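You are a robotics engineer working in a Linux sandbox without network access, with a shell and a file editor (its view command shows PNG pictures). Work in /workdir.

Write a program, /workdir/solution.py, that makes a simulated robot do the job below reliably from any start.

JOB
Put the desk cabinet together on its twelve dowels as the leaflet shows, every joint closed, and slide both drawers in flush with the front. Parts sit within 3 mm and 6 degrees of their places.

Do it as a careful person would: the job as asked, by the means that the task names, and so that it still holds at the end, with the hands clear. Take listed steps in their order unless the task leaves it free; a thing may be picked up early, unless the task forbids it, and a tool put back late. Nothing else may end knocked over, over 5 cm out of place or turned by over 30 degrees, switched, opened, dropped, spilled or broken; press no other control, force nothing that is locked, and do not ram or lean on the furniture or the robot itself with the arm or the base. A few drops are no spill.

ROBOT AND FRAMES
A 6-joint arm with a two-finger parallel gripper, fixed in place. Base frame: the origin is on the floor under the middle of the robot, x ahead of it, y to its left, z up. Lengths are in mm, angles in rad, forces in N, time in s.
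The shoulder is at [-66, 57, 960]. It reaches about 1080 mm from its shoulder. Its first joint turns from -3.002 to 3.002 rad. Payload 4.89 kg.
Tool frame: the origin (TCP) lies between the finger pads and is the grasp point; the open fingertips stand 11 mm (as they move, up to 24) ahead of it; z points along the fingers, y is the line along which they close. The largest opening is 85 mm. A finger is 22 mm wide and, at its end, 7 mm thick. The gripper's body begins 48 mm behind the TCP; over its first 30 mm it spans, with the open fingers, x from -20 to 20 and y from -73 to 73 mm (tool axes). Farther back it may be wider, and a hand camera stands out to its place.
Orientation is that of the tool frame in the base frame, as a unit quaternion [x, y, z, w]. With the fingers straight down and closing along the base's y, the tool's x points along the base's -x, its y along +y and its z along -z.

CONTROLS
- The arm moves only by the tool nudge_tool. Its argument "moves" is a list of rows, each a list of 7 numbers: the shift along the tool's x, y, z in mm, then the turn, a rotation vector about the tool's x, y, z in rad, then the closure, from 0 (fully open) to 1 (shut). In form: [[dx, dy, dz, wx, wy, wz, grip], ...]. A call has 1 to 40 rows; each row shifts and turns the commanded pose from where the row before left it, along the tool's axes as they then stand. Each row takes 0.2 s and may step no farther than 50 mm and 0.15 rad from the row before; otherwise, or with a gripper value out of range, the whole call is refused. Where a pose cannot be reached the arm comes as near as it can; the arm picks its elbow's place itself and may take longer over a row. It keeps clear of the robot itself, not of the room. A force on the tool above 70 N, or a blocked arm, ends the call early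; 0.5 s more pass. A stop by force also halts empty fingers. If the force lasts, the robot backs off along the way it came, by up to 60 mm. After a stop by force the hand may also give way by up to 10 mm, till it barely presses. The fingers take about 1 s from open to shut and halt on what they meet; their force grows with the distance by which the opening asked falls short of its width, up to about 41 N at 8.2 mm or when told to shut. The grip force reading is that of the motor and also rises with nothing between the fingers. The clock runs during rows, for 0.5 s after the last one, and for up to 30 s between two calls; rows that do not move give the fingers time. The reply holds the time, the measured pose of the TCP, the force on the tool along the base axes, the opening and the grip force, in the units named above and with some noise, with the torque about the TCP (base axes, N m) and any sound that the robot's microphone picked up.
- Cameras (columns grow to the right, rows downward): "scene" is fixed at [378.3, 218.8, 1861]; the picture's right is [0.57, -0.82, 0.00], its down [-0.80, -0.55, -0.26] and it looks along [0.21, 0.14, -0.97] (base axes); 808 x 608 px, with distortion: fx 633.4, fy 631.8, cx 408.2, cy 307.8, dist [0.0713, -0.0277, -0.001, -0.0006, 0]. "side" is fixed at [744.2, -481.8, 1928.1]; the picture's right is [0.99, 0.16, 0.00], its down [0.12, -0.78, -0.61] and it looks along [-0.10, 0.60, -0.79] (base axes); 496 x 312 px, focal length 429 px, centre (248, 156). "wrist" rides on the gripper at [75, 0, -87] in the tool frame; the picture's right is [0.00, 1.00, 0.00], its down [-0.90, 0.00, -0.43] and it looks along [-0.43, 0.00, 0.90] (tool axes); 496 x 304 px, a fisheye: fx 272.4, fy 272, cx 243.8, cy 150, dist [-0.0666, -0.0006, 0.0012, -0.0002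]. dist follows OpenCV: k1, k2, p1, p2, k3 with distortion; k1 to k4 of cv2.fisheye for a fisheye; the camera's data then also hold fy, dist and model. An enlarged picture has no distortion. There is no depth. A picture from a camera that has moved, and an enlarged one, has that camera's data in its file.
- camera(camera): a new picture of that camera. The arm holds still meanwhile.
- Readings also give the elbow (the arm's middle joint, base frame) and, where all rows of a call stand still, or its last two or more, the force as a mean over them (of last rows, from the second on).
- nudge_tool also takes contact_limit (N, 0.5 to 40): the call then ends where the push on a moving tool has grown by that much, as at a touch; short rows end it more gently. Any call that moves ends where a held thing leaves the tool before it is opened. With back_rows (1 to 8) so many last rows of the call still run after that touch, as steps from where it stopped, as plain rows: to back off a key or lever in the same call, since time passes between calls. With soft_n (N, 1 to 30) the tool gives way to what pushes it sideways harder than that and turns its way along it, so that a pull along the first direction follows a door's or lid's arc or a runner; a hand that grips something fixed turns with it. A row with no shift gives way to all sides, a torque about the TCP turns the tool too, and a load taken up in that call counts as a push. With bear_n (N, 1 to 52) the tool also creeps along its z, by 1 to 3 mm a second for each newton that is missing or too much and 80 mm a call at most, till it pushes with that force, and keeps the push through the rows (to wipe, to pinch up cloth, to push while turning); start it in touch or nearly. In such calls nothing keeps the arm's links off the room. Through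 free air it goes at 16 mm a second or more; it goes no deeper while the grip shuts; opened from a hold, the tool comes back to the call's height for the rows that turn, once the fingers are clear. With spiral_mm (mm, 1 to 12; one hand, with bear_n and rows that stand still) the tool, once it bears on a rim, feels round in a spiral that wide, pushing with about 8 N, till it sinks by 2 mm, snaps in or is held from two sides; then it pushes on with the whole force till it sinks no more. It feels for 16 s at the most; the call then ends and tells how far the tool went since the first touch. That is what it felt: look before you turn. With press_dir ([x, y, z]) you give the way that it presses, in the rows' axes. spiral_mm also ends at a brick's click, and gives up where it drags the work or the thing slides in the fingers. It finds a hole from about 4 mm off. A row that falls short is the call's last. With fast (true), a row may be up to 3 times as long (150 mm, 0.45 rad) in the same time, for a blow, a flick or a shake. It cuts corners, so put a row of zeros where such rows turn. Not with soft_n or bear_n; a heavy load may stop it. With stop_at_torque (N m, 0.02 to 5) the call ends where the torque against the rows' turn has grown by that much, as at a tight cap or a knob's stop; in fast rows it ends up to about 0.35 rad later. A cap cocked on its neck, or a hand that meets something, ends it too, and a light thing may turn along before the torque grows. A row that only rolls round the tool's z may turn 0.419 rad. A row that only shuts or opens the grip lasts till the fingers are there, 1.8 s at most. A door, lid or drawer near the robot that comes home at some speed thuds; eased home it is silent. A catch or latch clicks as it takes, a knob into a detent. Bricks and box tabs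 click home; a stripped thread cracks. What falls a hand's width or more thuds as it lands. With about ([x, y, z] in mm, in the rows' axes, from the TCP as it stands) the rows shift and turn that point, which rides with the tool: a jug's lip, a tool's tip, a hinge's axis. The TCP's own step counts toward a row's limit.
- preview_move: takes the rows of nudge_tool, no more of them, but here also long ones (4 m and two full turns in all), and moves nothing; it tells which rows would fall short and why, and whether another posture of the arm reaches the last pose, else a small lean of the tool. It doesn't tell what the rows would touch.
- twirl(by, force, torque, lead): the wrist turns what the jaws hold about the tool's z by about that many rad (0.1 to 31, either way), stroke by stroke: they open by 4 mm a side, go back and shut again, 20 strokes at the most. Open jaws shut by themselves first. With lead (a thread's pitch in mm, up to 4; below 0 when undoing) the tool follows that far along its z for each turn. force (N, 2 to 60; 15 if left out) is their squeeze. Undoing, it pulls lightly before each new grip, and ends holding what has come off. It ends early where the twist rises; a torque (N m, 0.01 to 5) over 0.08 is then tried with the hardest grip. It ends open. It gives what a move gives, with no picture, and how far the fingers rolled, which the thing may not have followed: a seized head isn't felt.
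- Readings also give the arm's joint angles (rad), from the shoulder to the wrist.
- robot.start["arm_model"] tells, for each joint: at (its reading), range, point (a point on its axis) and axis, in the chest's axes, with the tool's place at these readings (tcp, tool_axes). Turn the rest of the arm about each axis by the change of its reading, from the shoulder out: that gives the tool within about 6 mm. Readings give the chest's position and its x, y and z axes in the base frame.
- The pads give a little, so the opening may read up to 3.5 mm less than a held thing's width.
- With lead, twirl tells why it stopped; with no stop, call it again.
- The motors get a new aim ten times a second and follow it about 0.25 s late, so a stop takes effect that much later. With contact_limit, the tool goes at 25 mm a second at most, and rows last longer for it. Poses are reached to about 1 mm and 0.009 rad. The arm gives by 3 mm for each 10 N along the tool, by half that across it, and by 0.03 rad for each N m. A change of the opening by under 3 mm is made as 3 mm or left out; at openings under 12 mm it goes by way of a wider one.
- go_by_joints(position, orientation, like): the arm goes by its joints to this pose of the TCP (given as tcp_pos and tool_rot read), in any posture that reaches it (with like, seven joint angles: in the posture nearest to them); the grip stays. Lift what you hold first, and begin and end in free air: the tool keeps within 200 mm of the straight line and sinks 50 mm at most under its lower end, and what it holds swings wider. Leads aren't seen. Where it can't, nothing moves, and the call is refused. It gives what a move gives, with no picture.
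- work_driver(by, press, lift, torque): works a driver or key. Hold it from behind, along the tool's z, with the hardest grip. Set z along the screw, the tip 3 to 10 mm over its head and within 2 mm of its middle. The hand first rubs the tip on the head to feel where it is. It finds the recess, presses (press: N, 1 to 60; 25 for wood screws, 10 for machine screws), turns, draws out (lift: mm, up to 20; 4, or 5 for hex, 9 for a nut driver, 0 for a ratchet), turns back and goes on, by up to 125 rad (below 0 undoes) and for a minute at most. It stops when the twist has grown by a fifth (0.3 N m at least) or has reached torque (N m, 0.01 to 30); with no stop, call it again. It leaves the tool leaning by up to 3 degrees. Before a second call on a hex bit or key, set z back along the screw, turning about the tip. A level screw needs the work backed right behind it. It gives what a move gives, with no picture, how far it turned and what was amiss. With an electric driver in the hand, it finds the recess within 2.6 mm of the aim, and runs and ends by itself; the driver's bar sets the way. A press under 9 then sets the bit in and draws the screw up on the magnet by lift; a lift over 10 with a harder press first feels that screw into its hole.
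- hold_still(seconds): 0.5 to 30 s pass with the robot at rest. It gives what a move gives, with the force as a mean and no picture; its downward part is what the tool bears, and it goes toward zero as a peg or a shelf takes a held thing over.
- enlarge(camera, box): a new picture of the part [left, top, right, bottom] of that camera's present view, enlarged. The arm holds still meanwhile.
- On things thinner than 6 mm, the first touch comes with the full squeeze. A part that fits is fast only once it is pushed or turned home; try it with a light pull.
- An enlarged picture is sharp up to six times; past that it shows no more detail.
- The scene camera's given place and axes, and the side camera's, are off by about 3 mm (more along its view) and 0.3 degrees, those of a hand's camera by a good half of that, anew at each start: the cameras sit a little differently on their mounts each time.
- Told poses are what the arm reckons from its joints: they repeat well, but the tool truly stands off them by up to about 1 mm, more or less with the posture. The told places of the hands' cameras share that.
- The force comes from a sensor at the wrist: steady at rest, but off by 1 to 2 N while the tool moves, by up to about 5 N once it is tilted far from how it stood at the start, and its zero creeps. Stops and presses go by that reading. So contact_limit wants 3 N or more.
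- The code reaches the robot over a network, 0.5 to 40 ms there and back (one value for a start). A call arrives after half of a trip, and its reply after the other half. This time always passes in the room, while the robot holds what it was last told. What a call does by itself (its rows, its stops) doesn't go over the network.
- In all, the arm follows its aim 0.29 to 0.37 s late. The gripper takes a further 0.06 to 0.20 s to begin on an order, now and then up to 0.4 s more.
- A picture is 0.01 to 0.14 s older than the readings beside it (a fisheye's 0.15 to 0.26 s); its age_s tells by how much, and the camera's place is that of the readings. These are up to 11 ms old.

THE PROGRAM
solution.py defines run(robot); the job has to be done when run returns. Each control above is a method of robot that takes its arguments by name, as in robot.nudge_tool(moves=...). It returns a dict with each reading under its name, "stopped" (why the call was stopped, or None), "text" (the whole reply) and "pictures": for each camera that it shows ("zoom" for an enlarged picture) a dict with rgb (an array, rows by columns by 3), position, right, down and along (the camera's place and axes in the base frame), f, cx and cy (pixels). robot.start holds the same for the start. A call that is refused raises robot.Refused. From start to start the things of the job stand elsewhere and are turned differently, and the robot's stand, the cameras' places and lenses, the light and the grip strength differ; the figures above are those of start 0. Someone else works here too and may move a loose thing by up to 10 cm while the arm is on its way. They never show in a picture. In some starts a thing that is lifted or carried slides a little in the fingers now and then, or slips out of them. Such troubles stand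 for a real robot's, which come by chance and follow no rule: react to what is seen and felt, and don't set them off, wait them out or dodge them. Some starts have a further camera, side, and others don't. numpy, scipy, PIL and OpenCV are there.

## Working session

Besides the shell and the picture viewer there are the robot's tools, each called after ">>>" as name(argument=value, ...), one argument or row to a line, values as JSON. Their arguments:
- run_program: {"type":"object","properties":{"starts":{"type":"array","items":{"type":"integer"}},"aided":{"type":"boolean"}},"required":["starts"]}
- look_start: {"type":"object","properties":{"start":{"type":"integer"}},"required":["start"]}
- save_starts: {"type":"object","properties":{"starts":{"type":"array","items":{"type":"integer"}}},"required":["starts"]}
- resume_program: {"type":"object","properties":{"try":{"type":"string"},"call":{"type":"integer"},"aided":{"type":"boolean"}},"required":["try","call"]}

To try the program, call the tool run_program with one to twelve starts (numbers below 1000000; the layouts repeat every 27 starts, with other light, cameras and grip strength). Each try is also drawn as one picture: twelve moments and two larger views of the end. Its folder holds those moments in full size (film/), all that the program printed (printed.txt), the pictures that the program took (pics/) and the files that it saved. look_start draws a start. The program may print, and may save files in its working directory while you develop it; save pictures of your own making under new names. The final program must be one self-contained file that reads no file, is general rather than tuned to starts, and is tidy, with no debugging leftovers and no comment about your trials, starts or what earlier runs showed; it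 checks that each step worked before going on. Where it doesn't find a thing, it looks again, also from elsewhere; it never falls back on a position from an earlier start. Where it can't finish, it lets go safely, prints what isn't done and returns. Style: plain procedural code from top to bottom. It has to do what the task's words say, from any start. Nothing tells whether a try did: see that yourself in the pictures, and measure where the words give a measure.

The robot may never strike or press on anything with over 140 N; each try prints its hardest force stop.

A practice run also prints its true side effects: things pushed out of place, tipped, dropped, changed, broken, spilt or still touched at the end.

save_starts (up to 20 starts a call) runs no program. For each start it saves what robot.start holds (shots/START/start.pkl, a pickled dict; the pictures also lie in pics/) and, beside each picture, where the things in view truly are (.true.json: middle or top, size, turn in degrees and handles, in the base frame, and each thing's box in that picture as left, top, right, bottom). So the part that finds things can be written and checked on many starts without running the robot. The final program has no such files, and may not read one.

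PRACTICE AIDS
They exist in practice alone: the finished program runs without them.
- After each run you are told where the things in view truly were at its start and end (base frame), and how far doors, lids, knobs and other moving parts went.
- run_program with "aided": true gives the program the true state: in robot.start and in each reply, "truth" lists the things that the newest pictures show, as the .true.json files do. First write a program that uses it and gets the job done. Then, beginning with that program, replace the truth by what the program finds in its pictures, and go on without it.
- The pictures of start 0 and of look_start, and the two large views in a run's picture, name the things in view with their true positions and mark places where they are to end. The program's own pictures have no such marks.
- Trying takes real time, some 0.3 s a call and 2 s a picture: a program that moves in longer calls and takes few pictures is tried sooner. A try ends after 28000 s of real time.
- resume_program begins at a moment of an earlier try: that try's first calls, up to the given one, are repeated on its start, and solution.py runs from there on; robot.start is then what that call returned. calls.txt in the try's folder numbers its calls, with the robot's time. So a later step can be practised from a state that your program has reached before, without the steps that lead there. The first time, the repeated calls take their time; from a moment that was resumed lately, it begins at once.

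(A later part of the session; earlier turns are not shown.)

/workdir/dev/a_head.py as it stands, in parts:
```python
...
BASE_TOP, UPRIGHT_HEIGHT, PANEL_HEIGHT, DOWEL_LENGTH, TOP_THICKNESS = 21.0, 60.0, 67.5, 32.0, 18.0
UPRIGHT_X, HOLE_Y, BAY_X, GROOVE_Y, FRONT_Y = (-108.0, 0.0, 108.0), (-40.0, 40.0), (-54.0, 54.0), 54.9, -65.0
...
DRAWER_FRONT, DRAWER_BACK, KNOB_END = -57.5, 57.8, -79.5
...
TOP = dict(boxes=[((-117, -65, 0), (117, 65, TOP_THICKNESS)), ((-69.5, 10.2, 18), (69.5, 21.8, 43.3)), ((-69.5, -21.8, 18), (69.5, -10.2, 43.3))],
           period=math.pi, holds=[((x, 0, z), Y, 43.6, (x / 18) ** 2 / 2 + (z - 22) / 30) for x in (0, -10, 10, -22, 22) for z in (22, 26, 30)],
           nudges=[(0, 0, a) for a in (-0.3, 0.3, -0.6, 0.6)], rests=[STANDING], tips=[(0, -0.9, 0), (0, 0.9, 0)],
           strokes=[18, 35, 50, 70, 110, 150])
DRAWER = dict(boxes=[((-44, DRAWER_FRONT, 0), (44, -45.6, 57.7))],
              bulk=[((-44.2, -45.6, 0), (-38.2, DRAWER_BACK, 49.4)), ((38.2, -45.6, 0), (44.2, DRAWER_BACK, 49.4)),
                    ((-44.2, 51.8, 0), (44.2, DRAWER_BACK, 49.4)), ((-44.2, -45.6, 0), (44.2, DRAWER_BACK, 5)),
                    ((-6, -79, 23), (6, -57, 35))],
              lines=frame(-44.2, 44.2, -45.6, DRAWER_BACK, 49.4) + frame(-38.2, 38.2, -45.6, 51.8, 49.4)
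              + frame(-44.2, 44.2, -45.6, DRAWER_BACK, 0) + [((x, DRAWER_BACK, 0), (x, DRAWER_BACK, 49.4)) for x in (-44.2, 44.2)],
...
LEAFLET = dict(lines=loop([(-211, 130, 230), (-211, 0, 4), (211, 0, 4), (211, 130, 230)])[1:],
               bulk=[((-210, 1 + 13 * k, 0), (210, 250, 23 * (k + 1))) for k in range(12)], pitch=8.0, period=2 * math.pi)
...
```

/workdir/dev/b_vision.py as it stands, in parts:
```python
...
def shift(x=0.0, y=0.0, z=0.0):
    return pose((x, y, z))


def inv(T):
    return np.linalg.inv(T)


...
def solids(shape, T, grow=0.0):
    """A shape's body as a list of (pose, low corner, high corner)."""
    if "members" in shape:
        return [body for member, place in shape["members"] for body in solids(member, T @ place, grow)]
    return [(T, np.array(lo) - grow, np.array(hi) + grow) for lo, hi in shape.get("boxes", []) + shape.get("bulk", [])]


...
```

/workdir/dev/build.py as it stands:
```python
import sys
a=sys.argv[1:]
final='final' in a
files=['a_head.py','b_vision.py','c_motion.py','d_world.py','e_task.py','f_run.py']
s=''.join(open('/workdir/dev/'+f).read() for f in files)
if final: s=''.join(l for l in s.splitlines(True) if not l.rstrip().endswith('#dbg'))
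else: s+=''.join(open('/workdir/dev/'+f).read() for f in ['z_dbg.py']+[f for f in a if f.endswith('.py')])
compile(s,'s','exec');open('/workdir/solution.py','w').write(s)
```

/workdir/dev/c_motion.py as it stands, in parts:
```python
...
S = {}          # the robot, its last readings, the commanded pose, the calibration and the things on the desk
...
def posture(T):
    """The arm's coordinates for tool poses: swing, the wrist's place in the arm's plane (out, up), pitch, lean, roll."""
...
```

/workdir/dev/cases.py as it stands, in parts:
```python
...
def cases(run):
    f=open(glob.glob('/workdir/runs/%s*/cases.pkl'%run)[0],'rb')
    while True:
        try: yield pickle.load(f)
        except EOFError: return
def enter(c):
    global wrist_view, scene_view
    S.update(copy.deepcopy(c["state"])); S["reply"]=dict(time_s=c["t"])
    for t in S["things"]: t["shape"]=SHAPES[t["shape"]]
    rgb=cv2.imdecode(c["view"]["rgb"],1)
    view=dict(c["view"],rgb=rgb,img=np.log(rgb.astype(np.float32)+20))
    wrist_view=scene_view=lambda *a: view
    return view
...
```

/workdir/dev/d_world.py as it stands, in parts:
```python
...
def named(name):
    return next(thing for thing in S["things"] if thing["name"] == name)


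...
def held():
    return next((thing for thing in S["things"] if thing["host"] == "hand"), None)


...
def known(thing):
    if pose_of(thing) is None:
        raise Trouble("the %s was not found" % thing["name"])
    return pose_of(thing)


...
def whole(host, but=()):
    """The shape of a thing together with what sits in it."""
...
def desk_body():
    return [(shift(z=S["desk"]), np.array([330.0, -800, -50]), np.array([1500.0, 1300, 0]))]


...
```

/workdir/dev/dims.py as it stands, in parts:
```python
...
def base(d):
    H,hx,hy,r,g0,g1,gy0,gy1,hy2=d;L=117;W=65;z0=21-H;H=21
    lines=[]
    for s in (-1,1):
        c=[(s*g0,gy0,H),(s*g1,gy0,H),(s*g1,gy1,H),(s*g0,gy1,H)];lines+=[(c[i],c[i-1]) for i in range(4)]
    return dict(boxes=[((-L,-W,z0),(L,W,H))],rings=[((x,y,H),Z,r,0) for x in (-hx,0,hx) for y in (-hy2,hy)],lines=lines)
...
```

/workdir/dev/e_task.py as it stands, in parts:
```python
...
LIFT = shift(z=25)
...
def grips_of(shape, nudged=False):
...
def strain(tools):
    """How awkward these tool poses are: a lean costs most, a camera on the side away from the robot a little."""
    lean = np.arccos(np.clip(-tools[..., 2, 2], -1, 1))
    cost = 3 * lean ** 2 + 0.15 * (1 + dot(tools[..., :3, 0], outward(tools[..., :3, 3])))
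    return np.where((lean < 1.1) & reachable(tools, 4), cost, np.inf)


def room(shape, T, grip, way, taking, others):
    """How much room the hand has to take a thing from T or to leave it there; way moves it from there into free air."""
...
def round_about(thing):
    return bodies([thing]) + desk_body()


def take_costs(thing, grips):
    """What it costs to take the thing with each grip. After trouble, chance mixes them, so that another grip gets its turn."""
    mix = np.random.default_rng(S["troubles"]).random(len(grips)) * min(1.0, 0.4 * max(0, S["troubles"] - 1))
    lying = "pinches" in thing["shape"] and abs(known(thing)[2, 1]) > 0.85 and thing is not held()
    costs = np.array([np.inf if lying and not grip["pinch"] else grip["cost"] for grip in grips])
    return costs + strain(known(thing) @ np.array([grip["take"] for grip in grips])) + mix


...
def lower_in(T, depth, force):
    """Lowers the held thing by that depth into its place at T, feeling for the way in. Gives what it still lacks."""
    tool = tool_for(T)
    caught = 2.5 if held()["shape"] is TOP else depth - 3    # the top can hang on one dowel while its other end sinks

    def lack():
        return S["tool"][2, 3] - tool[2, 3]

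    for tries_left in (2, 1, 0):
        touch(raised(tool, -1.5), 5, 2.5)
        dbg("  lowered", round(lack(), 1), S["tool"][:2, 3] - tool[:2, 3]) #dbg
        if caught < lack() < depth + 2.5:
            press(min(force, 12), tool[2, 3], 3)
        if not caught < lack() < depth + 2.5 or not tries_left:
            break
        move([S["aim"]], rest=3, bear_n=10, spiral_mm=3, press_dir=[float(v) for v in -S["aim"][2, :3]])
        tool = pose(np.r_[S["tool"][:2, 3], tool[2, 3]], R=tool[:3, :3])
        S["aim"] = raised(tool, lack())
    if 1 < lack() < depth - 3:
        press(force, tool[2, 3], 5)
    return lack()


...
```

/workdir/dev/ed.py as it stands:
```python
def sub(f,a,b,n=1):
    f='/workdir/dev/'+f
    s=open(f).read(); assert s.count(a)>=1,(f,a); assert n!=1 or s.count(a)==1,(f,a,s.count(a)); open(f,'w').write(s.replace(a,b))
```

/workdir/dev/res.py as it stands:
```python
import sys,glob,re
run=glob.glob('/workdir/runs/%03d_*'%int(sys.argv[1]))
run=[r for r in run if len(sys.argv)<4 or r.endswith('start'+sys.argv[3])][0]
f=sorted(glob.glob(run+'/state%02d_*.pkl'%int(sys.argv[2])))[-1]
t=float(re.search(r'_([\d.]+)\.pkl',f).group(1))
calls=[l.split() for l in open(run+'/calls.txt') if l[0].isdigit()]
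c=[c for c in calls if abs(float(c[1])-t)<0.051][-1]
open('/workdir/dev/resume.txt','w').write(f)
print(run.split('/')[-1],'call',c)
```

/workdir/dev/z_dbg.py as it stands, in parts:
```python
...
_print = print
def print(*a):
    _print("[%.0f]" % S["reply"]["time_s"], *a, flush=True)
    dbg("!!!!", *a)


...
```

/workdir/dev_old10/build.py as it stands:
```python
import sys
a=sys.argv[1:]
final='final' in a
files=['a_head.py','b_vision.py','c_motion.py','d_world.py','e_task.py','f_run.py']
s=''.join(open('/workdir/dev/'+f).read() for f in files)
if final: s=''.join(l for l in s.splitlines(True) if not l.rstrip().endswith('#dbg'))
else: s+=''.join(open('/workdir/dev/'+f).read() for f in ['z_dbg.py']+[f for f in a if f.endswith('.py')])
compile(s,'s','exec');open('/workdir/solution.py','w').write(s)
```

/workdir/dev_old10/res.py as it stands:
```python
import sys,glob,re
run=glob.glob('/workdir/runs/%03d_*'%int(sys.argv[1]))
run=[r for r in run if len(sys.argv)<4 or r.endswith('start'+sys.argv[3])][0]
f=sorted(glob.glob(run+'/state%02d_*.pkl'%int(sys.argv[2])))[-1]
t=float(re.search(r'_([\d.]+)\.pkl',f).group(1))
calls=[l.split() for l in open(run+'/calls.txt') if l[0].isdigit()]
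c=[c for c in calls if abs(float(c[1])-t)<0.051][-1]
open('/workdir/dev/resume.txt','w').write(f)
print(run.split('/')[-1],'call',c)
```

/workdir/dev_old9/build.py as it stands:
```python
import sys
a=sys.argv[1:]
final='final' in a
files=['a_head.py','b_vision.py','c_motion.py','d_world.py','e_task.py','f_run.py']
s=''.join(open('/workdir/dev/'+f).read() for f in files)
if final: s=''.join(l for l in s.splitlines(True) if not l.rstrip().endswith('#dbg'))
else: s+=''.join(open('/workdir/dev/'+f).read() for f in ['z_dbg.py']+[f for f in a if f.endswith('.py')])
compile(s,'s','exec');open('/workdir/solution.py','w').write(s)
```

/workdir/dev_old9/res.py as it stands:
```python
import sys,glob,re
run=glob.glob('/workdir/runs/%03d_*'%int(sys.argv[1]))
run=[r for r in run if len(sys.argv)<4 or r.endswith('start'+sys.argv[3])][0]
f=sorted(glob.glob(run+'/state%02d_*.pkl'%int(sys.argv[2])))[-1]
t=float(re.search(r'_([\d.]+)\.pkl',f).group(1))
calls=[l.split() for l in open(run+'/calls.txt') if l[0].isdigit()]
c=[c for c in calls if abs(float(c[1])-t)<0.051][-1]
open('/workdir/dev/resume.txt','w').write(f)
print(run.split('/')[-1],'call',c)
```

View /workdir/runs/041_start20/film.png

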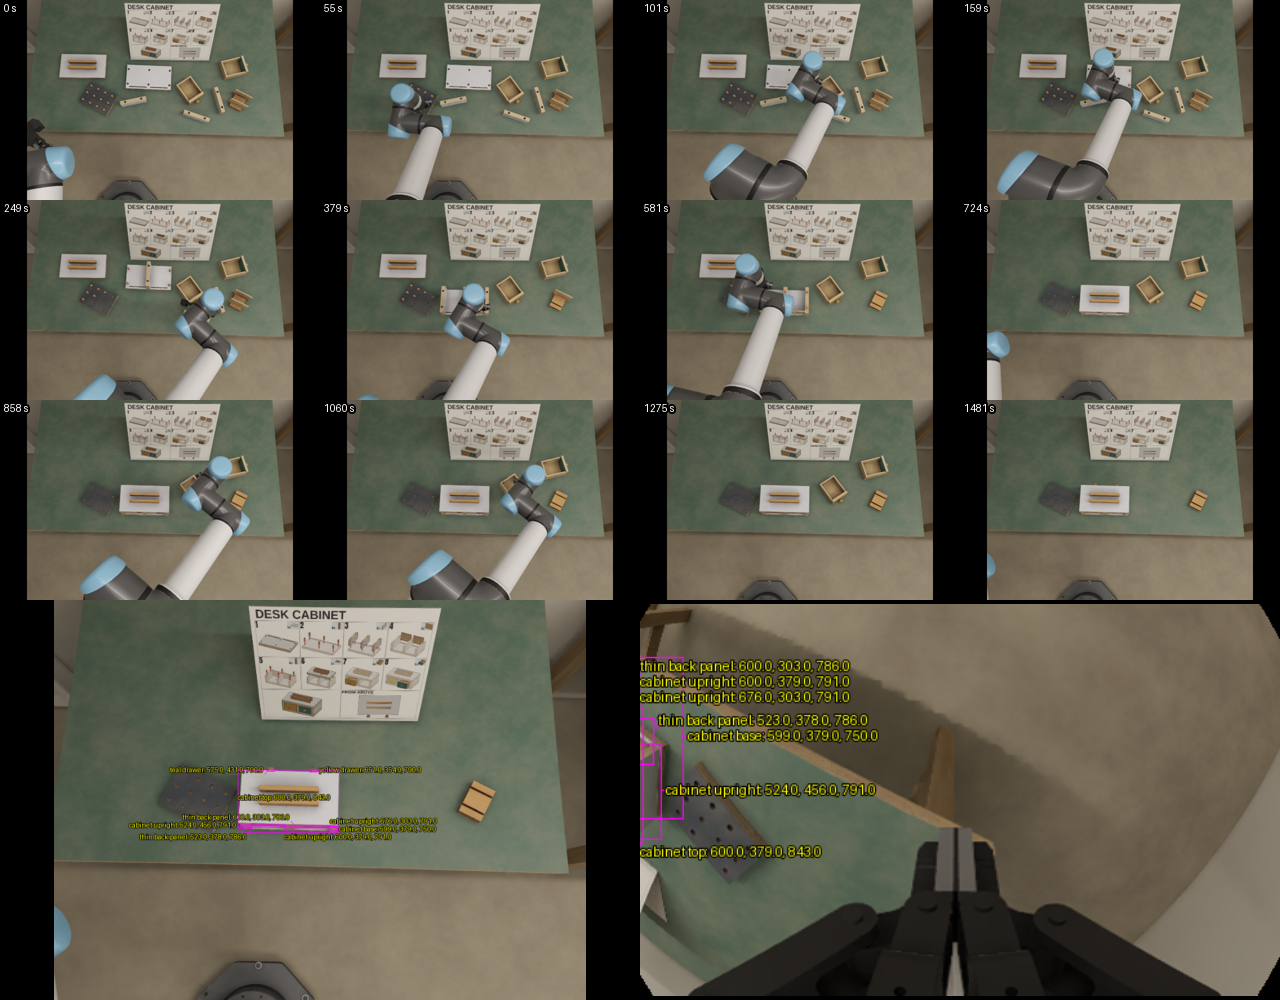

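```bash
cd /workdir && grep -n "==\|STEP\|shove\|pick\|move \|lowered\|!!" runs/043_start15/log.txt | tail -42 | cut -c1-170; cd dev; cat > y1.py <<'E'
exec(open('/workdir/dev/cases.py').read())
dbg=lambda *a:None
cs=[c for c in cases("043_start20") if c["caller"]=="look" and c["name"]=="yellow drawer"]
c=cs[0]; enter(c); S["grips"]={}
d=named("yellow drawer"); base=named("base"); bay=-54
def place(depth,lift=4): return known(base)@shift(bay,FRONT_Y+depth-DRAWER_BACK,BASE_TOP+lift)
way=place(-14)@inv(place(78,1))
G=grips_of(DRAWER); cost=take_costs(d,G)+1.5*strain(place(78,1)@np.array([g["hold"] for g in G]))
for k in np.argsort(cost)[:400]:
    g=G[k]
    if cost[k]==np.inf: break
    a=room(DRAWER,known(d),g,LIFT,True,round_about(d)); b=room(DRAWER,place(78,1),g,way,False,round_about(d))
    if b>0: _print(round(cost[k],2),g["hold"][:3,3].round(),g["hold"][:3,0].round(1),"take %.1f goal %.1f"%(a,b),"own %.1f"%room(DRAWER,place(78,1),g,way,False,desk_body()),"leaf %.1f"%room(dict(),place(78,1),g,way,False,solids(LEAFLET,named("leaflet")["T"])),"cab %.1f"%room(dict(),place(78,1),g,way,False,solids(whole(base),base["T"])),"roll",posture(place(78,1)@g["hold"])[5].round(2),posture(way@place(78,1)@g["hold"])[5].round(2))
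E
python3 y1.py
```

```text
231:[548] pick rack lean 0 room 8.0 [ 0.  39.  29.7]  
237:[576] pick back panel 1 lean 0 room 7.9 [ 0.   0.  68.9]  
246:[584] pick back panel 1 lean 6 room 7.9 [ 0.   0.  68.9]  
257:[612]   lowered 0.7 [ 0.1 -0.1]
259:[626] === step 14 upper dowel (-108.0, -40.0, True) real 620 cpu 21
260:[626] pick dowel 6 lean 0 room 5.6 [ 0.  0. 41.]  
269:[648]   lowered 8.0 [0.  0.1]
274:[674]   lowered 2.9 [-0.5  0.4]
285:[697] === step 15 upper dowel (-108.0, 40.0, True) real 774 cpu 22
286:[697] pick dowel 5 lean 0 room 5.6 [ 0.  0. 41.]  
296:[717]   lowered 7.5 [ 0.2 -0.3]
302:[743]   lowered 2.0 [-0.3 -0.1]
312:[766] === step 16 upper dowel (0.0, -40.0, True) real 941 cpu 23
313:[766] pick dowel 4 lean 0 room 5.6 [ 0.  0. 41.]  
324:[787]   lowered 7.3 [-0.1  0.1]
339:[820] === step 17 upper dowel (0.0, 40.0, True) real 1040 cpu 24
340:[820] pick dowel 3 lean 0 room 5.6 [ 0.  0. 41.]  
350:[841]   lowered 8.1 [-0.1  0.1]
354:[864]   lowered 2.6 [ 0.3 -0.1]
364:[886] === step 18 upper dowel (108.0, -40.0, True) real 1192 cpu 25
365:[886] pick dowel 2 lean 0 room 5.6 [ 0.  0. 41.]  
376:[907]   lowered 8.0 [-0.4  0.1]
381:[932]   lowered -1.0 [-0.1  0.1]
387:[947] === step 19 upper dowel (108.0, 40.0, True) real 1335 cpu 26
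388:[947] pick dowel 1 lean 0 room 5.6 [ 0.  0. 41.]  
400:[967]   lowered 8.1 [ 0.3 -0.1]
405:[992]   lowered 3.6 [-0.1 -0.4]
417:[1015] === step 20 top () real 1494 cpu 27
425:[1022] shove top [-67.1 -19.9   0. ] lean 52 
437:[1064] pick top lean 30 room 7.4 [-20.9   0.   44.9]  
446:[1091]   lowered 11.2 [-0.2 -0.4]
455:[1124] === step 21 drawer (-54.0,) real 1658 cpu 36
466:[1137] pick yellow drawer lean 0 room 4.2 [  0.  -51.5  68. ]  
510:[1214] === step 22 drawer (54.0,) real 1794 cpu 39
523:[1223] move teal drawer from [1115.2  218.7  740.1] to [920.  180.  740.1] [0. 0. 1.] None
524:[1223] pick teal drawer lean 50 room 7.7 [ 18.4 -51.5  62.4]  
531:[1248] pick teal drawer lean 0 room 4.6 [  0.  -51.5  68. ]  
584:[1334] === step 23 put the rack back () real 1953 cpu 42
585:[1334] pick rack lean 0 room 8.0 [ 0.  39.  29.7]  
591:[1360] === step 24 check the drawers () real 1971 cpu 42
612:[1374] === step 25 clear the hand () real 1981 cpu 43
613:[1380] !!!! The cabinet is together and both drawers are in.Traceback (most recent call last):
  File "/workdir/dev/y1.py", line 8, in <module>
    G=grips_of(DRAWER); cost=take_costs(d,G)+1.5*strain(place(78,1)@np.array([g["hold"] for g in G]))
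                             ~~~~~~~~~~^^^^^
  File "/workdir/solution.py", line 1359, in take_costs
    mix = np.random.default_rng(S["troubles"]).random(len(grips)) * min(1.0, 0.4 * max(0, S["troubles"] - 1))
                                ~^^^^^^^^^^^^
KeyError: 'troubles'
```

```bash
cd /workdir && sed -n '259,284p;386,456p' runs/043_start15/log.txt | grep -v "check " | cut -c1-200; cd dev; sed -i 's/S\["grips"\]={}/S["grips"]={}; S["troubles"]=0/' y1.py; python3 y1.py
```

```text
[626] === step 14 upper dowel (-108.0, -40.0, True) real 620 cpu 21
[626] pick dowel 6 lean 0 room 5.6 [ 0.  0. 41.]  
[635]   look dowel block [-0.1 -0.4  0.7] 0 0.8
[635]   look dowel block [-0.1 -0.4  0.7] 0 0.8
[635]   seat dowel 6 [-0.1 -0.3  0.1] [ 0.7 -0.3  0. ] 0.76
[640]   gripped 10.0 [ 0.  -0.4 -0.3]
[644]   in hand dowel 6 [-0.  -0.4 -0.5] [ 0.3 -5.6 -0. ] 0.88
[644]   look base [-0.5  0.5 -0.3] 1 0.95
[644]   base alone [-0.1 -0.2 -0.1] -1 0.96
[644]   seat upright 3 [ 0.  -0.1 -0.2] [1.8 0.3 1.4] 0.95
[648]   lowered 8.0 [0.  0.1]
[650]        press 8.0 [0.1 0.2 6. ]
[652]        press 6.3 [-0.5  0.4  7.4]
[654]        press 6.2 [-1.2  0.  11.9]
[673]      mv {'bear_n': 10, 'spiral_mm': 3, 'press_dir': [-0.00296311279672995, -0.00025856601819041354, 0.9999955765433011]} p [627.  361.6 855.8] F [ 1.9 -2.8  6.7] M [-0.01, -0.2, 0.03] w 10.0 the
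[674]   lowered 2.9 [-0.5  0.4]
[676]        press 3.0 [ 0.8 -1.   9.4]
[678]        press 2.7 [ 0.5  0.6 15.3]
[679]        press 2.7 [ 0.4  0.8 15.4]
[680]   in hand dowel 6 [-0.1 -0.2 -0.7] [ 1.3 -1.6 -0. ] 0.9
[687]   touch 14.41
[689]        press 13.01 [-0.8  0.5 18.4]
[691]        press 5.91 [ 0.5  1.7 24. ]
[693]        press 0.11 [ 0.5 -0.7 36.5]
[695]        press 0.01 [-2.5  0.7 46.7]
[696]   pressed 0.41
[946]   pressed -0.09
[947] === step 19 upper dowel (108.0, 40.0, True) real 1335 cpu 26
[947] pick dowel 1 lean 0 room 5.6 [ 0.  0. 41.]  
[954]   look dowel block [-0.2 -0.2  0.6] 0 0.85
[954]   look dowel block [-0.2 -0.2  0.6] 0 0.85
[954]   seat dowel 1 [-0.1 -0.3  0. ] [0.7 0.1 0. ] 0.75
[958]   gripped 10.0 [-0.1 -1.2 -0.1]
[963]   in hand dowel 1 [-0.  -0.4 -0.2] [ 1.3 -4.8 -0. ] 0.87
[963]   in hand dowel 1 [-0.  -0.4 -0.3] [ 1.3 -5.6 -0. ] 0.87
[963]   look base [0.2 0.  0.1] 6 0.79
[963]   look base [0.2 0.  0.1] 6 0.79
[963]   look base [0.2 0.  0.1] 6 0.79
[963]   base alone [ 0.   0.1 -0. ] -6 0.79
[963]   seat upright 2 [-0.2  0.3 -0.2] [ 2.1  1.8 -1.8] 0.89
[967]   lowered 8.1 [ 0.3 -0.1]
[969]        press 8.07 [0.  0.4 5.2]
[971]        press 7.97 [1.  1.2 9.4]
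[973]        press 7.87 [ 0.9  0.9 11. ]
[991]      mv {'bear_n': 10, 'spiral_mm': 3, 'press_dir': [-0.004345633964352404, -0.0012525298269653513, 0.9999897732649482]} p [719.2 574.1 856.5] F [-3.2  0.1  7.3] M [0.15, 0.02, 0.07] w 10.0 the 
[992]   lowered 3.6 [-0.1 -0.4]
[994]        press 3.57 [-2.5  0.1  7.9]
[996]        press 3.47 [-0.2  1.2 15.4]
[997]   in hand dowel 1 [-0.   0.  -0.3] [-0.1 -1.  -0. ] 0.78
[997]   in hand dowel 1 [ 0.  -0.1 -0.5] [-0.   2.2  0. ] 0.78
[997]   in hand dowel 1 [ 0.   0.1 -0. ] [  -0.1 -134.2   -0. ] 0.83
[1005]   touch 14.87
[1007]        press 14.27 [ 0.4 -0.4 16.9]
[1009]        press 9.37 [ 1.   0.2 25.8]
[1011]        press 0.17 [ 1.   3.2 29.6]
[1013]        press -0.03 [-2.5  0.7 44.9]
[1014]   pressed 0.37
[1015] === step 20 top () real 1494 cpu 27
[1022] shove top [-67.1 -19.9   0. ] lean 52 
[1048]     guess top [567.7 855.1 764.5] [ -0.2  -0.1 100. ] 0.89 0.89 294
[1048]     guess top [567.7 855.1 764.5] [ -0.2  -0.1 100. ] 0.89 0.89 294
[1048]     guess top [569.6 850.  764.5] [-13.7  -0.3  99.1] 0.68 0.68 180
[1064]     inspected top [566.9 854.8 761.5] [ -0.1  -0.5 100. ] 0.91 0.91 [504, 504, 504, 504, 293, 293, 504, 504]
[1064]     level [566.9 854.8 761.6] 0.91 0.91 504 0.7
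[1064] pick top lean 30 room 7.4 [-20.9   0.   44.9]  
[1073]   look top [ 0.3  0.3 -0.3] 0 0.85
[1073]   look top [ 0.3  0.3 -0.3] 0 0.85
[1078]   gripped 44.0 [-2.1 -1.3  0.4]
[1085]   in hand top [ 0.3 -0.7 -0. ] [ 1.8 -2.   0.4] 0.82
[1085]   in hand top [ 0.3 -0.7 -0. ] [ 1.8 -2.1  0.4] 0.82
[1085]   in hand top [ 0.3 -0.6 -0. ] [ 1.9 -2.1  0.4] 0.82
[1085]   look base [0.8 0.6 0.2] 3 0.85
[1085]   look base [0.9 0.6 0.2] 4 0.85
[1091]   lowered 11.2 [-0.2 -0.4]
[1093]        press 10.99 [-0.6  0.8  5.8]
[1095]        press 10.69 [-1.3  1.2  9.7]
[1096]        press 4.49 [ 2.4  1.7 -0.5]
[1099]        press 1.49 [ 0.2  1.1 -0.2]
[1100]        press 0.19 [-1.2  0.1  4.8]
[1103]        press 0.09 [-0.4  0.8 10.3]
[1115]   pressed 0.29
[1122]   pressed 0.19
[1124] === step 21 drawer (-54.0,) real 1658 cpu 36
[1131]   look drawer 1 [-0.6 -0.5 -0.4] 4 0.91
0.29 [  0. -52.  68.] [-1.  0.  0.] take 8.0 goal 4.4 own 8.0 leaf 52.1 cab 4.4 roll -1.98 -1.93
0.44 [  0. -52.  71.] [-1.  0.  0.] take 8.0 goal 4.4 own 8.0 leaf 53.4 cab 4.4 roll -1.98 -1.93
0.46 [  0. -52.  68.] [ 1. -0.  0.] take 8.0 goal 4.4 own 8.0 leaf 52.1 cab 4.4 roll 1.16 1.21
0.52 [  4. -52.  68.] [-1.   0.   0.2] take 8.0 goal 1.3 own 8.0 leaf 50.4 cab 1.3 roll -1.93 -1.89
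0.52 [ -4. -52.  68.] [-1.   0.  -0.2] take 8.0 goal 1.3 own 8.0 leaf 50.4 cab 1.3 roll -2.04 -1.99
0.61 [  0. -52.  71.] [ 1. -0.  0.] take 8.0 goal 4.4 own 8.0 leaf 53.4 cab 4.4 roll 1.16 1.21
0.67 [  4. -52.  71.] [-1.   0.   0.2] take 8.0 goal 4.3 own 8.0 leaf 51.5 cab 4.3 roll -1.93 -1.89
0.67 [ -4. -52.  71.] [-1.   0.  -0.2] take 8.0 goal 4.3 own 8.0 leaf 51.6 cab 4.3 roll -2.04 -1.99
0.68 [ -4. -52.  68.] [ 1.  -0.   0.2] take 8.0 goal 1.3 own 8.0 leaf 50.4 cab 1.3 roll 1.1 1.15
0.69 [  4. -52.  68.] [ 1.   0.  -0.2] take 8.0 goal 1.3 own 8.0 leaf 50.4 cab 1.3 roll 1.22 1.25
0.83 [ -4. -52.  71.] [ 1.  -0.   0.2] take 8.0 goal 4.3 own 8.0 leaf 51.6 cab 4.3 roll 1.1 1.15
0.84 [  4. -52.  71.] [ 1.   0.  -0.2] take 8.0 goal 4.3 own 8.0 leaf 51.5 cab 4.3 roll 1.22 1.25
1.36 [  8. -52.  70.] [-0.9  0.   0.3] take 8.0 goal 0.1 own 8.0 leaf 49.0 cab 0.1 roll -1.88 -1.85
1.36 [ -8. -52.  70.] [-0.9  0.  -0.3] take 8.0 goal 0.1 own 8.0 leaf 49.0 cab 0.1 roll -2.11 -2.06
1.51 [ -8. -52.  70.] [ 0.9 -0.   0.3] take 8.0 goal 0.1 own 8.0 leaf 49.0 cab 0.1 roll 1.03 1.08
1.52 [  8. -52.  70.] [ 0.9  0.  -0.3] take 8.0 goal 0.1 own 8.0 leaf 49.0 cab 0.1 roll 1.26 1.29
```

```bash
cd /workdir/dev && python3 - <<'E'
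from ed import sub
s=open('f_run.py').read(); print(s.count('place(78')); open('f_run.py','w').write(s.replace('place(78','place(75'))
sub('e_task.py','caught = 2.5 if held()["shape"] is TOP else depth - 3 ','caught = 2.5 if held()["shape"] is TOP else depth - 4 ')
E
cat > t_drag.py <<'E'

_contacts_for = contacts_for
def contacts_for(thing, way, drag):
    return _contacts_for(thing, way, drag) if drag else []
E
python3 res.py 043_start15 20; python3 build.py t_drag.py
```

```text
4Traceback (most recent call last):
  File "/workdir/dev/res.py", line 2, in <module>
    run=glob.glob('/workdir/runs/%03d_*'%int(sys.argv[1]))
                                         ~~~^^^^^^^^^^^^^
ValueError: invalid literal for int() with base 10: '043_start15'
```

```bash
cd /workdir/dev && python3 res.py 43 20 15; python3 build.py t_drag.py
```

```text
043_start15 call ['562', '1015.0', 's', 'nudge_tool']
```

>>> resume_program(
  try="043_start15",
  call=562,
)

```text
start 15: the program ran to its end; ended at 13903 s after 2877 calls; force stops 0; side effects: ch comb tipped; ch comb on the floor; ch top is still touched; picture: runs/044_start15/film.png
truly, at the start (base frame, mm): cabinet base middle [674.0, 468.0, 750.0], turned 46.0 degrees; beech dowel middle [486.0, 633.0, 762.0], turned -31.0 degrees; beech dowel middle [521.0, 613.0, 762.0], turned -31.0 degrees; beech dowel middle [555.0, 592.0, 762.0], turned -31.0 degrees; beech dowel middle [589.0, 572.0, 762.0], turned -31.0 degrees; beech dowel middle [507.0, 667.0, 762.0], turned -31.0 degrees; beech dowel middle [541.0, 647.0, 762.0], turned -31.0 degrees; beech dowel middle [575.0, 627.0, 762.0], turned -31.0 degrees; beech dowel middle [610.0, 606.0, 762.0], turned -31.0 degrees; beech dowel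 middle [527.0, 702.0, 762.0], turned -31.0 degrees; beech dowel middle [561.0, 681.0, 762.0], turned -31.0 degrees; beech dowel middle [596.0, 661.0, 762.0], turned -31.0 degrees; beech dowel middle [630.0, 641.0, 762.0], turned -31.0 degrees; cabinet upright middle [1072.0, 15.0, 770.0], turned 140.0 degrees; cabinet upright middle [748.0, 285.0, 770.0], turned 87.0 degrees; cabinet upright middle [935.0, 57.0, 770.0], turned 45.0 degrees
truly, at the end (base frame, mm): cabinet base middle [362.0, 630.0, 750.0], turned 165.0 degrees; beech dowel middle [483.0, 637.0, 817.0], turned 76.0 degrees; beech dowel middle [462.0, 560.0, 817.0], turned 81.0 degrees; beech dowel middle [370.0, 668.0, 817.0], turned 76.0 degrees; beech dowel middle [351.0, 591.0, 817.0], turned 77.0 degrees; beech dowel middle [270.0, 697.0, 817.0], turned 73.0 degrees; beech dowel middle [247.0, 620.0, 817.0], turned 74.0 degrees; cabinet upright middle [258.0, 658.0, 791.0], turned 163.0 degrees; cabinet upright middle [361.0, 629.0, 791.0], turned 166.0 degrees; cabinet upright middle [470.0, 600.0, 792.0], turned 165.0 degrees; thin back panel middle [401.0, 564.0, 786.0], turned 165.0 degrees; yellow drawer middle [563.0, 900.0, 769.0], turned -111.0 degrees; thin back panel middle [295.0, 589.0, 786.0], turned -15.0 degrees; teal drawer middle [1110.0, 229.0, 769.0], turned -159.0 degrees; cabinet top middle [77.0, 565.0, 965.0], turned 74.0 degrees; dowel block middle [204.0, 774.0, 749.0], turned -36.0 degrees
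[1495] top: no way was found to take the top
[1995] top: no way was found to take the top
[2156] top: the arm stopped in row 2: the held thing left the tool; the commanded pose is now the measured one
[2466] top: the top was not found
[4702] top: the arm did not get to where it was sent
[6484] top: the arm did not get to where it was sent
[8532] top: the base was not found
[10407] letting go: the arm did not get to where it was sent
[11950] letting go: the arm did not get to where it was sent
[13903] Not done: top, drawer, drawer, put the rack back, check the drawers, clear the hand
```

```bash
cd /workdir; grep -v "check \|guess " runs/044_start15/log.txt | cut -c1-190 | head -130
```

```text
[1015] === step 20 top () real 1463 cpu 1
[1022] shove top [-48.2 -50.8  -0. ] lean 34 drag
[1067]     inspected top [635.  873.2 761.2] [ -0.1  -0.5 100. ] 0.88 0.88 [461, 461, 461, 461, 461, 461, 461, 461]
[1067]     level [634.9 873.2 761.2] 0.88 0.88 460 1.0
[1067] shove top [-48.2 -50.8  -0. ] lean 34 drag
[1110]     inspected top [634.8 872.8 761.3] [  0.   -0.5 100. ] 0.87 0.87 [450, 450, 450, 450, 450, 450, 450, 450]
[1110]     level [634.8 872.8 761.3] 0.87 0.87 449 0.9
[1110] shove top [-48.2 -50.8  -0. ] lean 34 drag
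[1153]     inspected top [634.2 872.3 761.3] [  0.   -0.4 100. ] 0.89 0.89 [466, 466, 466, 466, 466, 466, 466, 466]
[1153]     level [634.2 872.3 761.4] 0.89 0.89 466 0.7
[1153] shove top [-48.2 -50.8  -0. ] lean 34 drag
[1196]     inspected top [633.8 872.  761.2] [ -0.1  -0.5 100. ] 0.89 0.89 [468, 468, 468, 468, 468, 468, 468, 468]
[1196]     level [633.8 872.  761.2] 0.89 0.89 467 1.0
[1196] shove top [-48.2 -50.8  -0. ] lean 34 drag
[1239]     inspected top [633.4 871.6 761.2] [ -0.2  -0.6 100. ] 0.88 0.88 [458, 458, 458, 458, 458, 458, 458, 458]
[1239]     level [633.3 871.5 761.2] 0.87 0.87 456 1.2
[1239] shove top [-48.2 -50.8  -0. ] lean 34 drag
[1282]     inspected top [633.2 871.4 761.3] [ -0.1  -0.5 100. ] 0.89 0.89 [463, 463, 463, 463, 463, 463, 463, 463]
[1282]     level [633.2 871.4 761.3] 0.88 0.88 462 0.9
[1282] shove top [-48.2 -50.8  -0. ] lean 34 drag
[1325]     inspected top [632.9 871.4 761.2] [ -0.2  -0.5 100. ] 0.88 0.88 [462, 462, 462, 462, 462, 462, 462, 462]
[1325]     level [632.9 871.4 761.3] 0.88 0.88 462 1.1
[1325] shove top [-48.2 -50.8  -0. ] lean 34 drag
[1368]     inspected top [632.8 871.3 761. ] [  0.1  -0.5 100. ] 0.88 0.88 [458, 458, 458, 458, 458, 458, 458, 458]
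[1368]     level [632.8 871.2 761.1] 0.87 0.87 457 1.1
[1368] shove top [-48.2 -50.8  -0. ] lean 34 drag
[1410]     inspected top [632.8 871.1 761.2] [ -0.2  -0.5 100. ] 0.89 0.89 [466, 466, 466, 466, 466, 466, 466, 466]
[1410]     level [632.8 871.1 761.2] 0.89 0.89 465 1.1
[1410] shove top [-48.2 -50.8  -0. ] lean 34 drag
[1453]     inspected top [632.6 871.  761. ] [ -0.2  -0.6 100. ] 0.87 0.87 [455, 455, 455, 455, 455, 455, 455, 455]
[1453]     level [632.5 870.9 761.1] 0.87 0.87 453 1.3
[1453] shove top [-48.2 -50.8  -0. ] lean 34 drag
[1495]     inspected top [632.5 870.8 761.3] [ -0.1  -0.4 100. ] 0.89 0.89 [472, 472, 472, 472, 472, 472, 472, 472]
[1495]     level [632.4 870.8 761.4] 0.89 0.89 472 0.8
[1495] !!!! top: no way was found to take the top
[1511] shove top [-48.2 -50.8  -0. ] lean 34 drag
[1555]     inspected top [632.2 870.5 761. ] [ -0.2  -0.5 100. ] 0.88 0.88 [458, 458, 458, 458, 458, 458, 458, 458]
[1555]     level [632.1 870.4 761.1] 0.88 0.88 457 1.3
[1555] shove top [  31.3 -105.4   -0. ] lean 17 drag
[1598]     inspected top [632.3 870.6 761.4] [ -0.1  -0.4 100. ] 0.89 0.89 [466, 466, 466, 466, 466, 466, 466, 466]
[1598]     level [632.3 870.6 761.4] 0.89 0.89 465 0.7
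[1598] shove top [  31.3 -105.4   -0. ] lean 17 drag
[1640]     inspected top [632.6 869.7 761.3] [ -0.1  -0.3 100. ] 0.89 0.89 [465, 465, 465, 465, 465, 465, 272, 272]
[1640]     level [632.6 869.7 761.4] 0.89 0.89 465 0.8
[1640] shove top [  31.3 -105.4   -0. ] lean 17 drag
[1682]     inspected top [633.  868.8 761.3] [  0.   -0.3 100. ] 0.89 0.89 [465, 465, 465, 465, 465, 465, 465, 465]
[1682]     level [633.  868.8 761.3] 0.89 0.89 465 0.7
[1682] shove top [  31.3 -105.4   -0. ] lean 17 drag
[1725]     inspected top [633.7 868.1 761. ] [ -0.1  -0.6 100. ] 0.87 0.87 [453, 453, 453, 453, 453, 453, 258, 258]
[1725]     level [633.6 868.1 761.1] 0.87 0.87 453 1.2
[1725] shove top [  31.3 -105.4   -0. ] lean 17 drag
[1767]     inspected top [633.6 867.6 761.3] [ -0.1  -0.5 100. ] 0.89 0.89 [465, 465, 465, 465, 465, 465, 264, 264]
[1767]     level [633.5 867.6 761.3] 0.89 0.89 464 0.9
[1767] shove top [  31.3 -105.4   -0. ] lean 17 drag
[1814]     inspected top [634.  865.9 761.4] [ -0.2  -0.5 100. ] 0.89 0.89 [461, 461, 461, 461, 461, 461, 258, 258]
[1814]     level [634.  865.9 761.5] 0.88 0.88 460 0.8
[1814] shove top [  31.3 -105.4   -0. ] lean 17 drag
[1856]     inspected top [634.4 864.5 761.3] [ -0.2  -0.5 100. ] 0.88 0.88 [461, 461, 461, 461, 461, 461, 273, 273]
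[1856]     level [634.3 864.5 761.4] 0.88 0.88 461 1.1
[1856] shove top [  31.3 -105.4   -0. ] lean 17 drag
[1902]     inspected top [635.  862.8 761.4] [ -0.   -0.4 100. ] 0.89 0.89 [462, 462, 462, 462, 462, 462, 242, 242]
[1902]     level [634.9 862.8 761.4] 0.89 0.89 462 0.7
[1902] shove top [  31.3 -105.4   -0. ] lean 17 drag
[1948]     inspected top [635.4 861.3 761.4] [ -0.1  -0.3 100. ] 0.89 0.89 [465, 465, 465, 465, 465, 465, 244, 244]
[1948]     level [635.3 861.2 761.4] 0.89 0.89 464 0.7
[1948] shove top [  31.3 -105.4   -0. ] lean 17 drag
[1995]     inspected top [635.9 859.3 761.3] [ -0.1  -0.4 100. ] 0.89 0.89 [464, 464, 464, 464, 464, 464, 283, 283]
[1995]     level [635.8 859.3 761.4] 0.89 0.89 464 0.8
[1995] !!!! top: no way was found to take the top
[2011] shove top [  31.3 -105.4   -0. ] lean 17 drag
[2057]     inspected top [637.  856.3 761.3] [ -0.1  -0.6 100. ] 0.87 0.87 [451, 451, 451, 451, 451, 451, 255, 255]
[2057]     level [637.  856.3 761.4] 0.87 0.87 449 1.0
[2057] shove top [  31.3 -105.4   -0. ] lean 17 drag
[2099]     inspected top [637.5 855.2 761.1] [ -0.1  -0.5 100. ] 0.87 0.87 [456, 456, 456, 456, 264, 264, 456, 456]
[2099]     level [637.5 855.2 761.2] 0.87 0.87 455 1.1
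[2099] shove top [  31.3 -105.4   -0. ] lean 17 drag
[2142]     inspected top [638.  853.7 761.4] [ -0.3  -0.5 100. ] 0.87 0.87 [458, 458, 458, 458, 459, 459, 265, 265]
[2142]     level [638.  853.6 761.5] 0.87 0.87 459 1.1
[2142] move top from [638.  853.6 740.1] to [920.  180.  740.1] [0. 0. 1.] None
[2142] pick top lean 50 room 8.4 [-38.7   0.   44. ] nudged 
[2151]   look top [ 0.2  0.2 -0.2] -3 0.84
[2151]   look top [ 0.2  0.2 -0.2] -3 0.84
[2156]      mv {} p [654.3 819.  783.6] F [-4.7 -1.2  0.8] M [-0.22, -0.3, -0.26] w 44.0 stopped in row 2: the held thing left the tool; the commanded pose is now the measured one
[2156] !!!! top: the arm stopped in row 2: the held thing left the tool; the commanded pose is now the measured one
[2194]     inspected top [550.6 754.3 742.6] [ 0.6 -3.8 99.9] 0.11 0.11 [-199, -227, -211, -211]
[2194]     level [552.4 751.3 761.4] 0.1 0.1 -221 22.4
[2431]     inspected top [937.9  79.8 763.6] [-10.8  -2.9  99.4] 0.1 0.1 [-246, -246]
[2431]     level [938.1  81.9 761.5] 0.08 0.08 -257 16.5
[2443]     inspected top [326.8 852.4 766.3] [-13.4  -1.1  99.1] 0.11 0.11 [-239, -239, -232, -232, -236, -236]
[2443]     level [328.7 855.5 762.2] 0.1 0.1 -244 21.0
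[2456]     inspected top [283.4 638.4 745.9] [ 0.2 -6.3 99.8] 0.09 0.09 [-243]
[2456]     level [285.4 639.3 761.8] 0.09 0.09 -252 20.2
[2466]     inspected top [383.9 848.4 768.8] [-1.1 26.8 96.3] 0.1 0.1 [-245, -245]
[2466]     level [383.  848.  761.8] 0.08 0.08 -266 26.5
[2466] !!!! top: the top was not found
[2504]     inspected top [557.5 741.3 764.7] [ 4.1 -2.9 99.9] 0.11 0.11 [-205, -236, -205]
[2504]     level [553.6 742.6 762.1] 0.1 0.1 -219 9.6
[2744]     inspected top [911.8 245.9 820.2] [  3.2 -15.1  98.8] 0.09 0.09 [-225, -225, -209, -222, -222, -279, -279]
[2744]     level [914.1 247.6 761.7] 0.06 0.06 -285 72.2
[2756]     inspected top [683.5 235.3 790.4] [11.  68.8 71.7] 0.07 0.07 [-226]
[2756]     level [686.6 234.7 761.6] 0.07 0.07 -279 92.4
[2765]      mv {} p [506.1 568.6 918.1] F [ 3.7 -2.4 -3.5] M [0.06, -0.53, -0.34] w 44.0 heard: thud
[2770]     inspected top [494.7 595.7 771.9] [  0.4 -12.2  99.3] 0.09 0.09 [-217, -229]
[2770]     level [492.5 594.2 761.4] 0.09 0.09 -258 18.7
[2780]     inspected top [456.2 626.9 750.8] [  2.6 -17.5  98.4] 0.09 0.09 [-184]
[2780]     level [456.1 630.3 761.6] 0.08 0.08 -256 25.4
[2883]     inspected top [362.2 638.9 753.6] [-10.3  10.6  98.9] 0.1 0.1 [-252, -252]
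[2883]     level [365.6 641.6 761.8] 0.11 0.11 -229 27.1
[3036]     inspected top [480.7 980.2 808.3] [ 4.3 71.8 69.5] 0.09 0.09 [-193, -193]
[3036]     level [477.3 982.3 761.9] 0.07 0.07 -273 104.9
[3046]     inspected top [481.1 469.8 800.6] [ 7.8 71.7 69.3] 0.1 0.1 [-219, -219]
[3046]     level [485.  467.8 761.9] 0.08 0.08 -257 101.2
[3056]     inspected top [674.7 535.4 799.3] [-27.9   5.2  95.9] 0.09 0.09 [-272, -272]
[3056]     level [673.  534.  761.9] 0.08 0.08 -268 74.5
[3068]     inspected top [821.9 962.9 797.3] [-11.5   7.4  99.1] 0.08 0.08 [-164, -164]
[3068]     level [819.  962.3 761.9] 0.05 0.05 -248 54.0
[3155]     inspected base [364.  627.5 797.5] [-6.1 -0.2 99.8] 0.11 0.11 [-467, -467, -466, -466]
[3155]     level [369.2 629.9 787.9] 0.1 0.1 -524 17.0
[3168]     inspected base [258.7 659.8 791.9] [ -1.7  -1.4 100. ] 0.12 0.12 [-501, -501]
[3168]     level [257.4 659.6 788.5] 0.12 0.12 -503 6.9
[3357]     inspected drawer 1 [936.7 448.8 788.7] [-99.1  -6.5 -11.6] 0.11 0.11 [-161, -161]
[3357]     level [933.4 451.5 784.5] 0.08 0.08 -190 11.1
[3369]     inspected drawer 1 [906.1 372.7 819.5] [-60.7  79.5  -0.3] 0.08 0.08 [-189, -189, -198, -198]
[3369]     level [904.7 375.4 784. ] 0.05 0.05 -204 106.9
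[3789]     inspected drawer 1 [563.1 904.  773. ] [-1.3 -3.7 99.9] 0.11 0.11 [-169, -169, -163, -163, -167, -167, -171, -171]
[3789]     level [560.1 905.9 769.1] 0.09 0.09 -178 6.7
[3805]     inspected drawer 1 [1131.8 -101.1  829.9] [ 70.8  68.9 -15.7] 0.18 0.18 [-129, -129, -160, -160, -62, -62, -78, -78]
[3805]     level [1134.1 -102.9  784.3] 0.11 0.11 -134 110.2
[3821]     inspected drawer 1 [435.7 492.9 790.1] [ 95.9 -27.   -9.2] 0.12 0.12 [-212, -212, -193, -193, -167, -167]
[3821]     level [434.1 494.6 784.2] 0.08 0.08 -210 25.0
```

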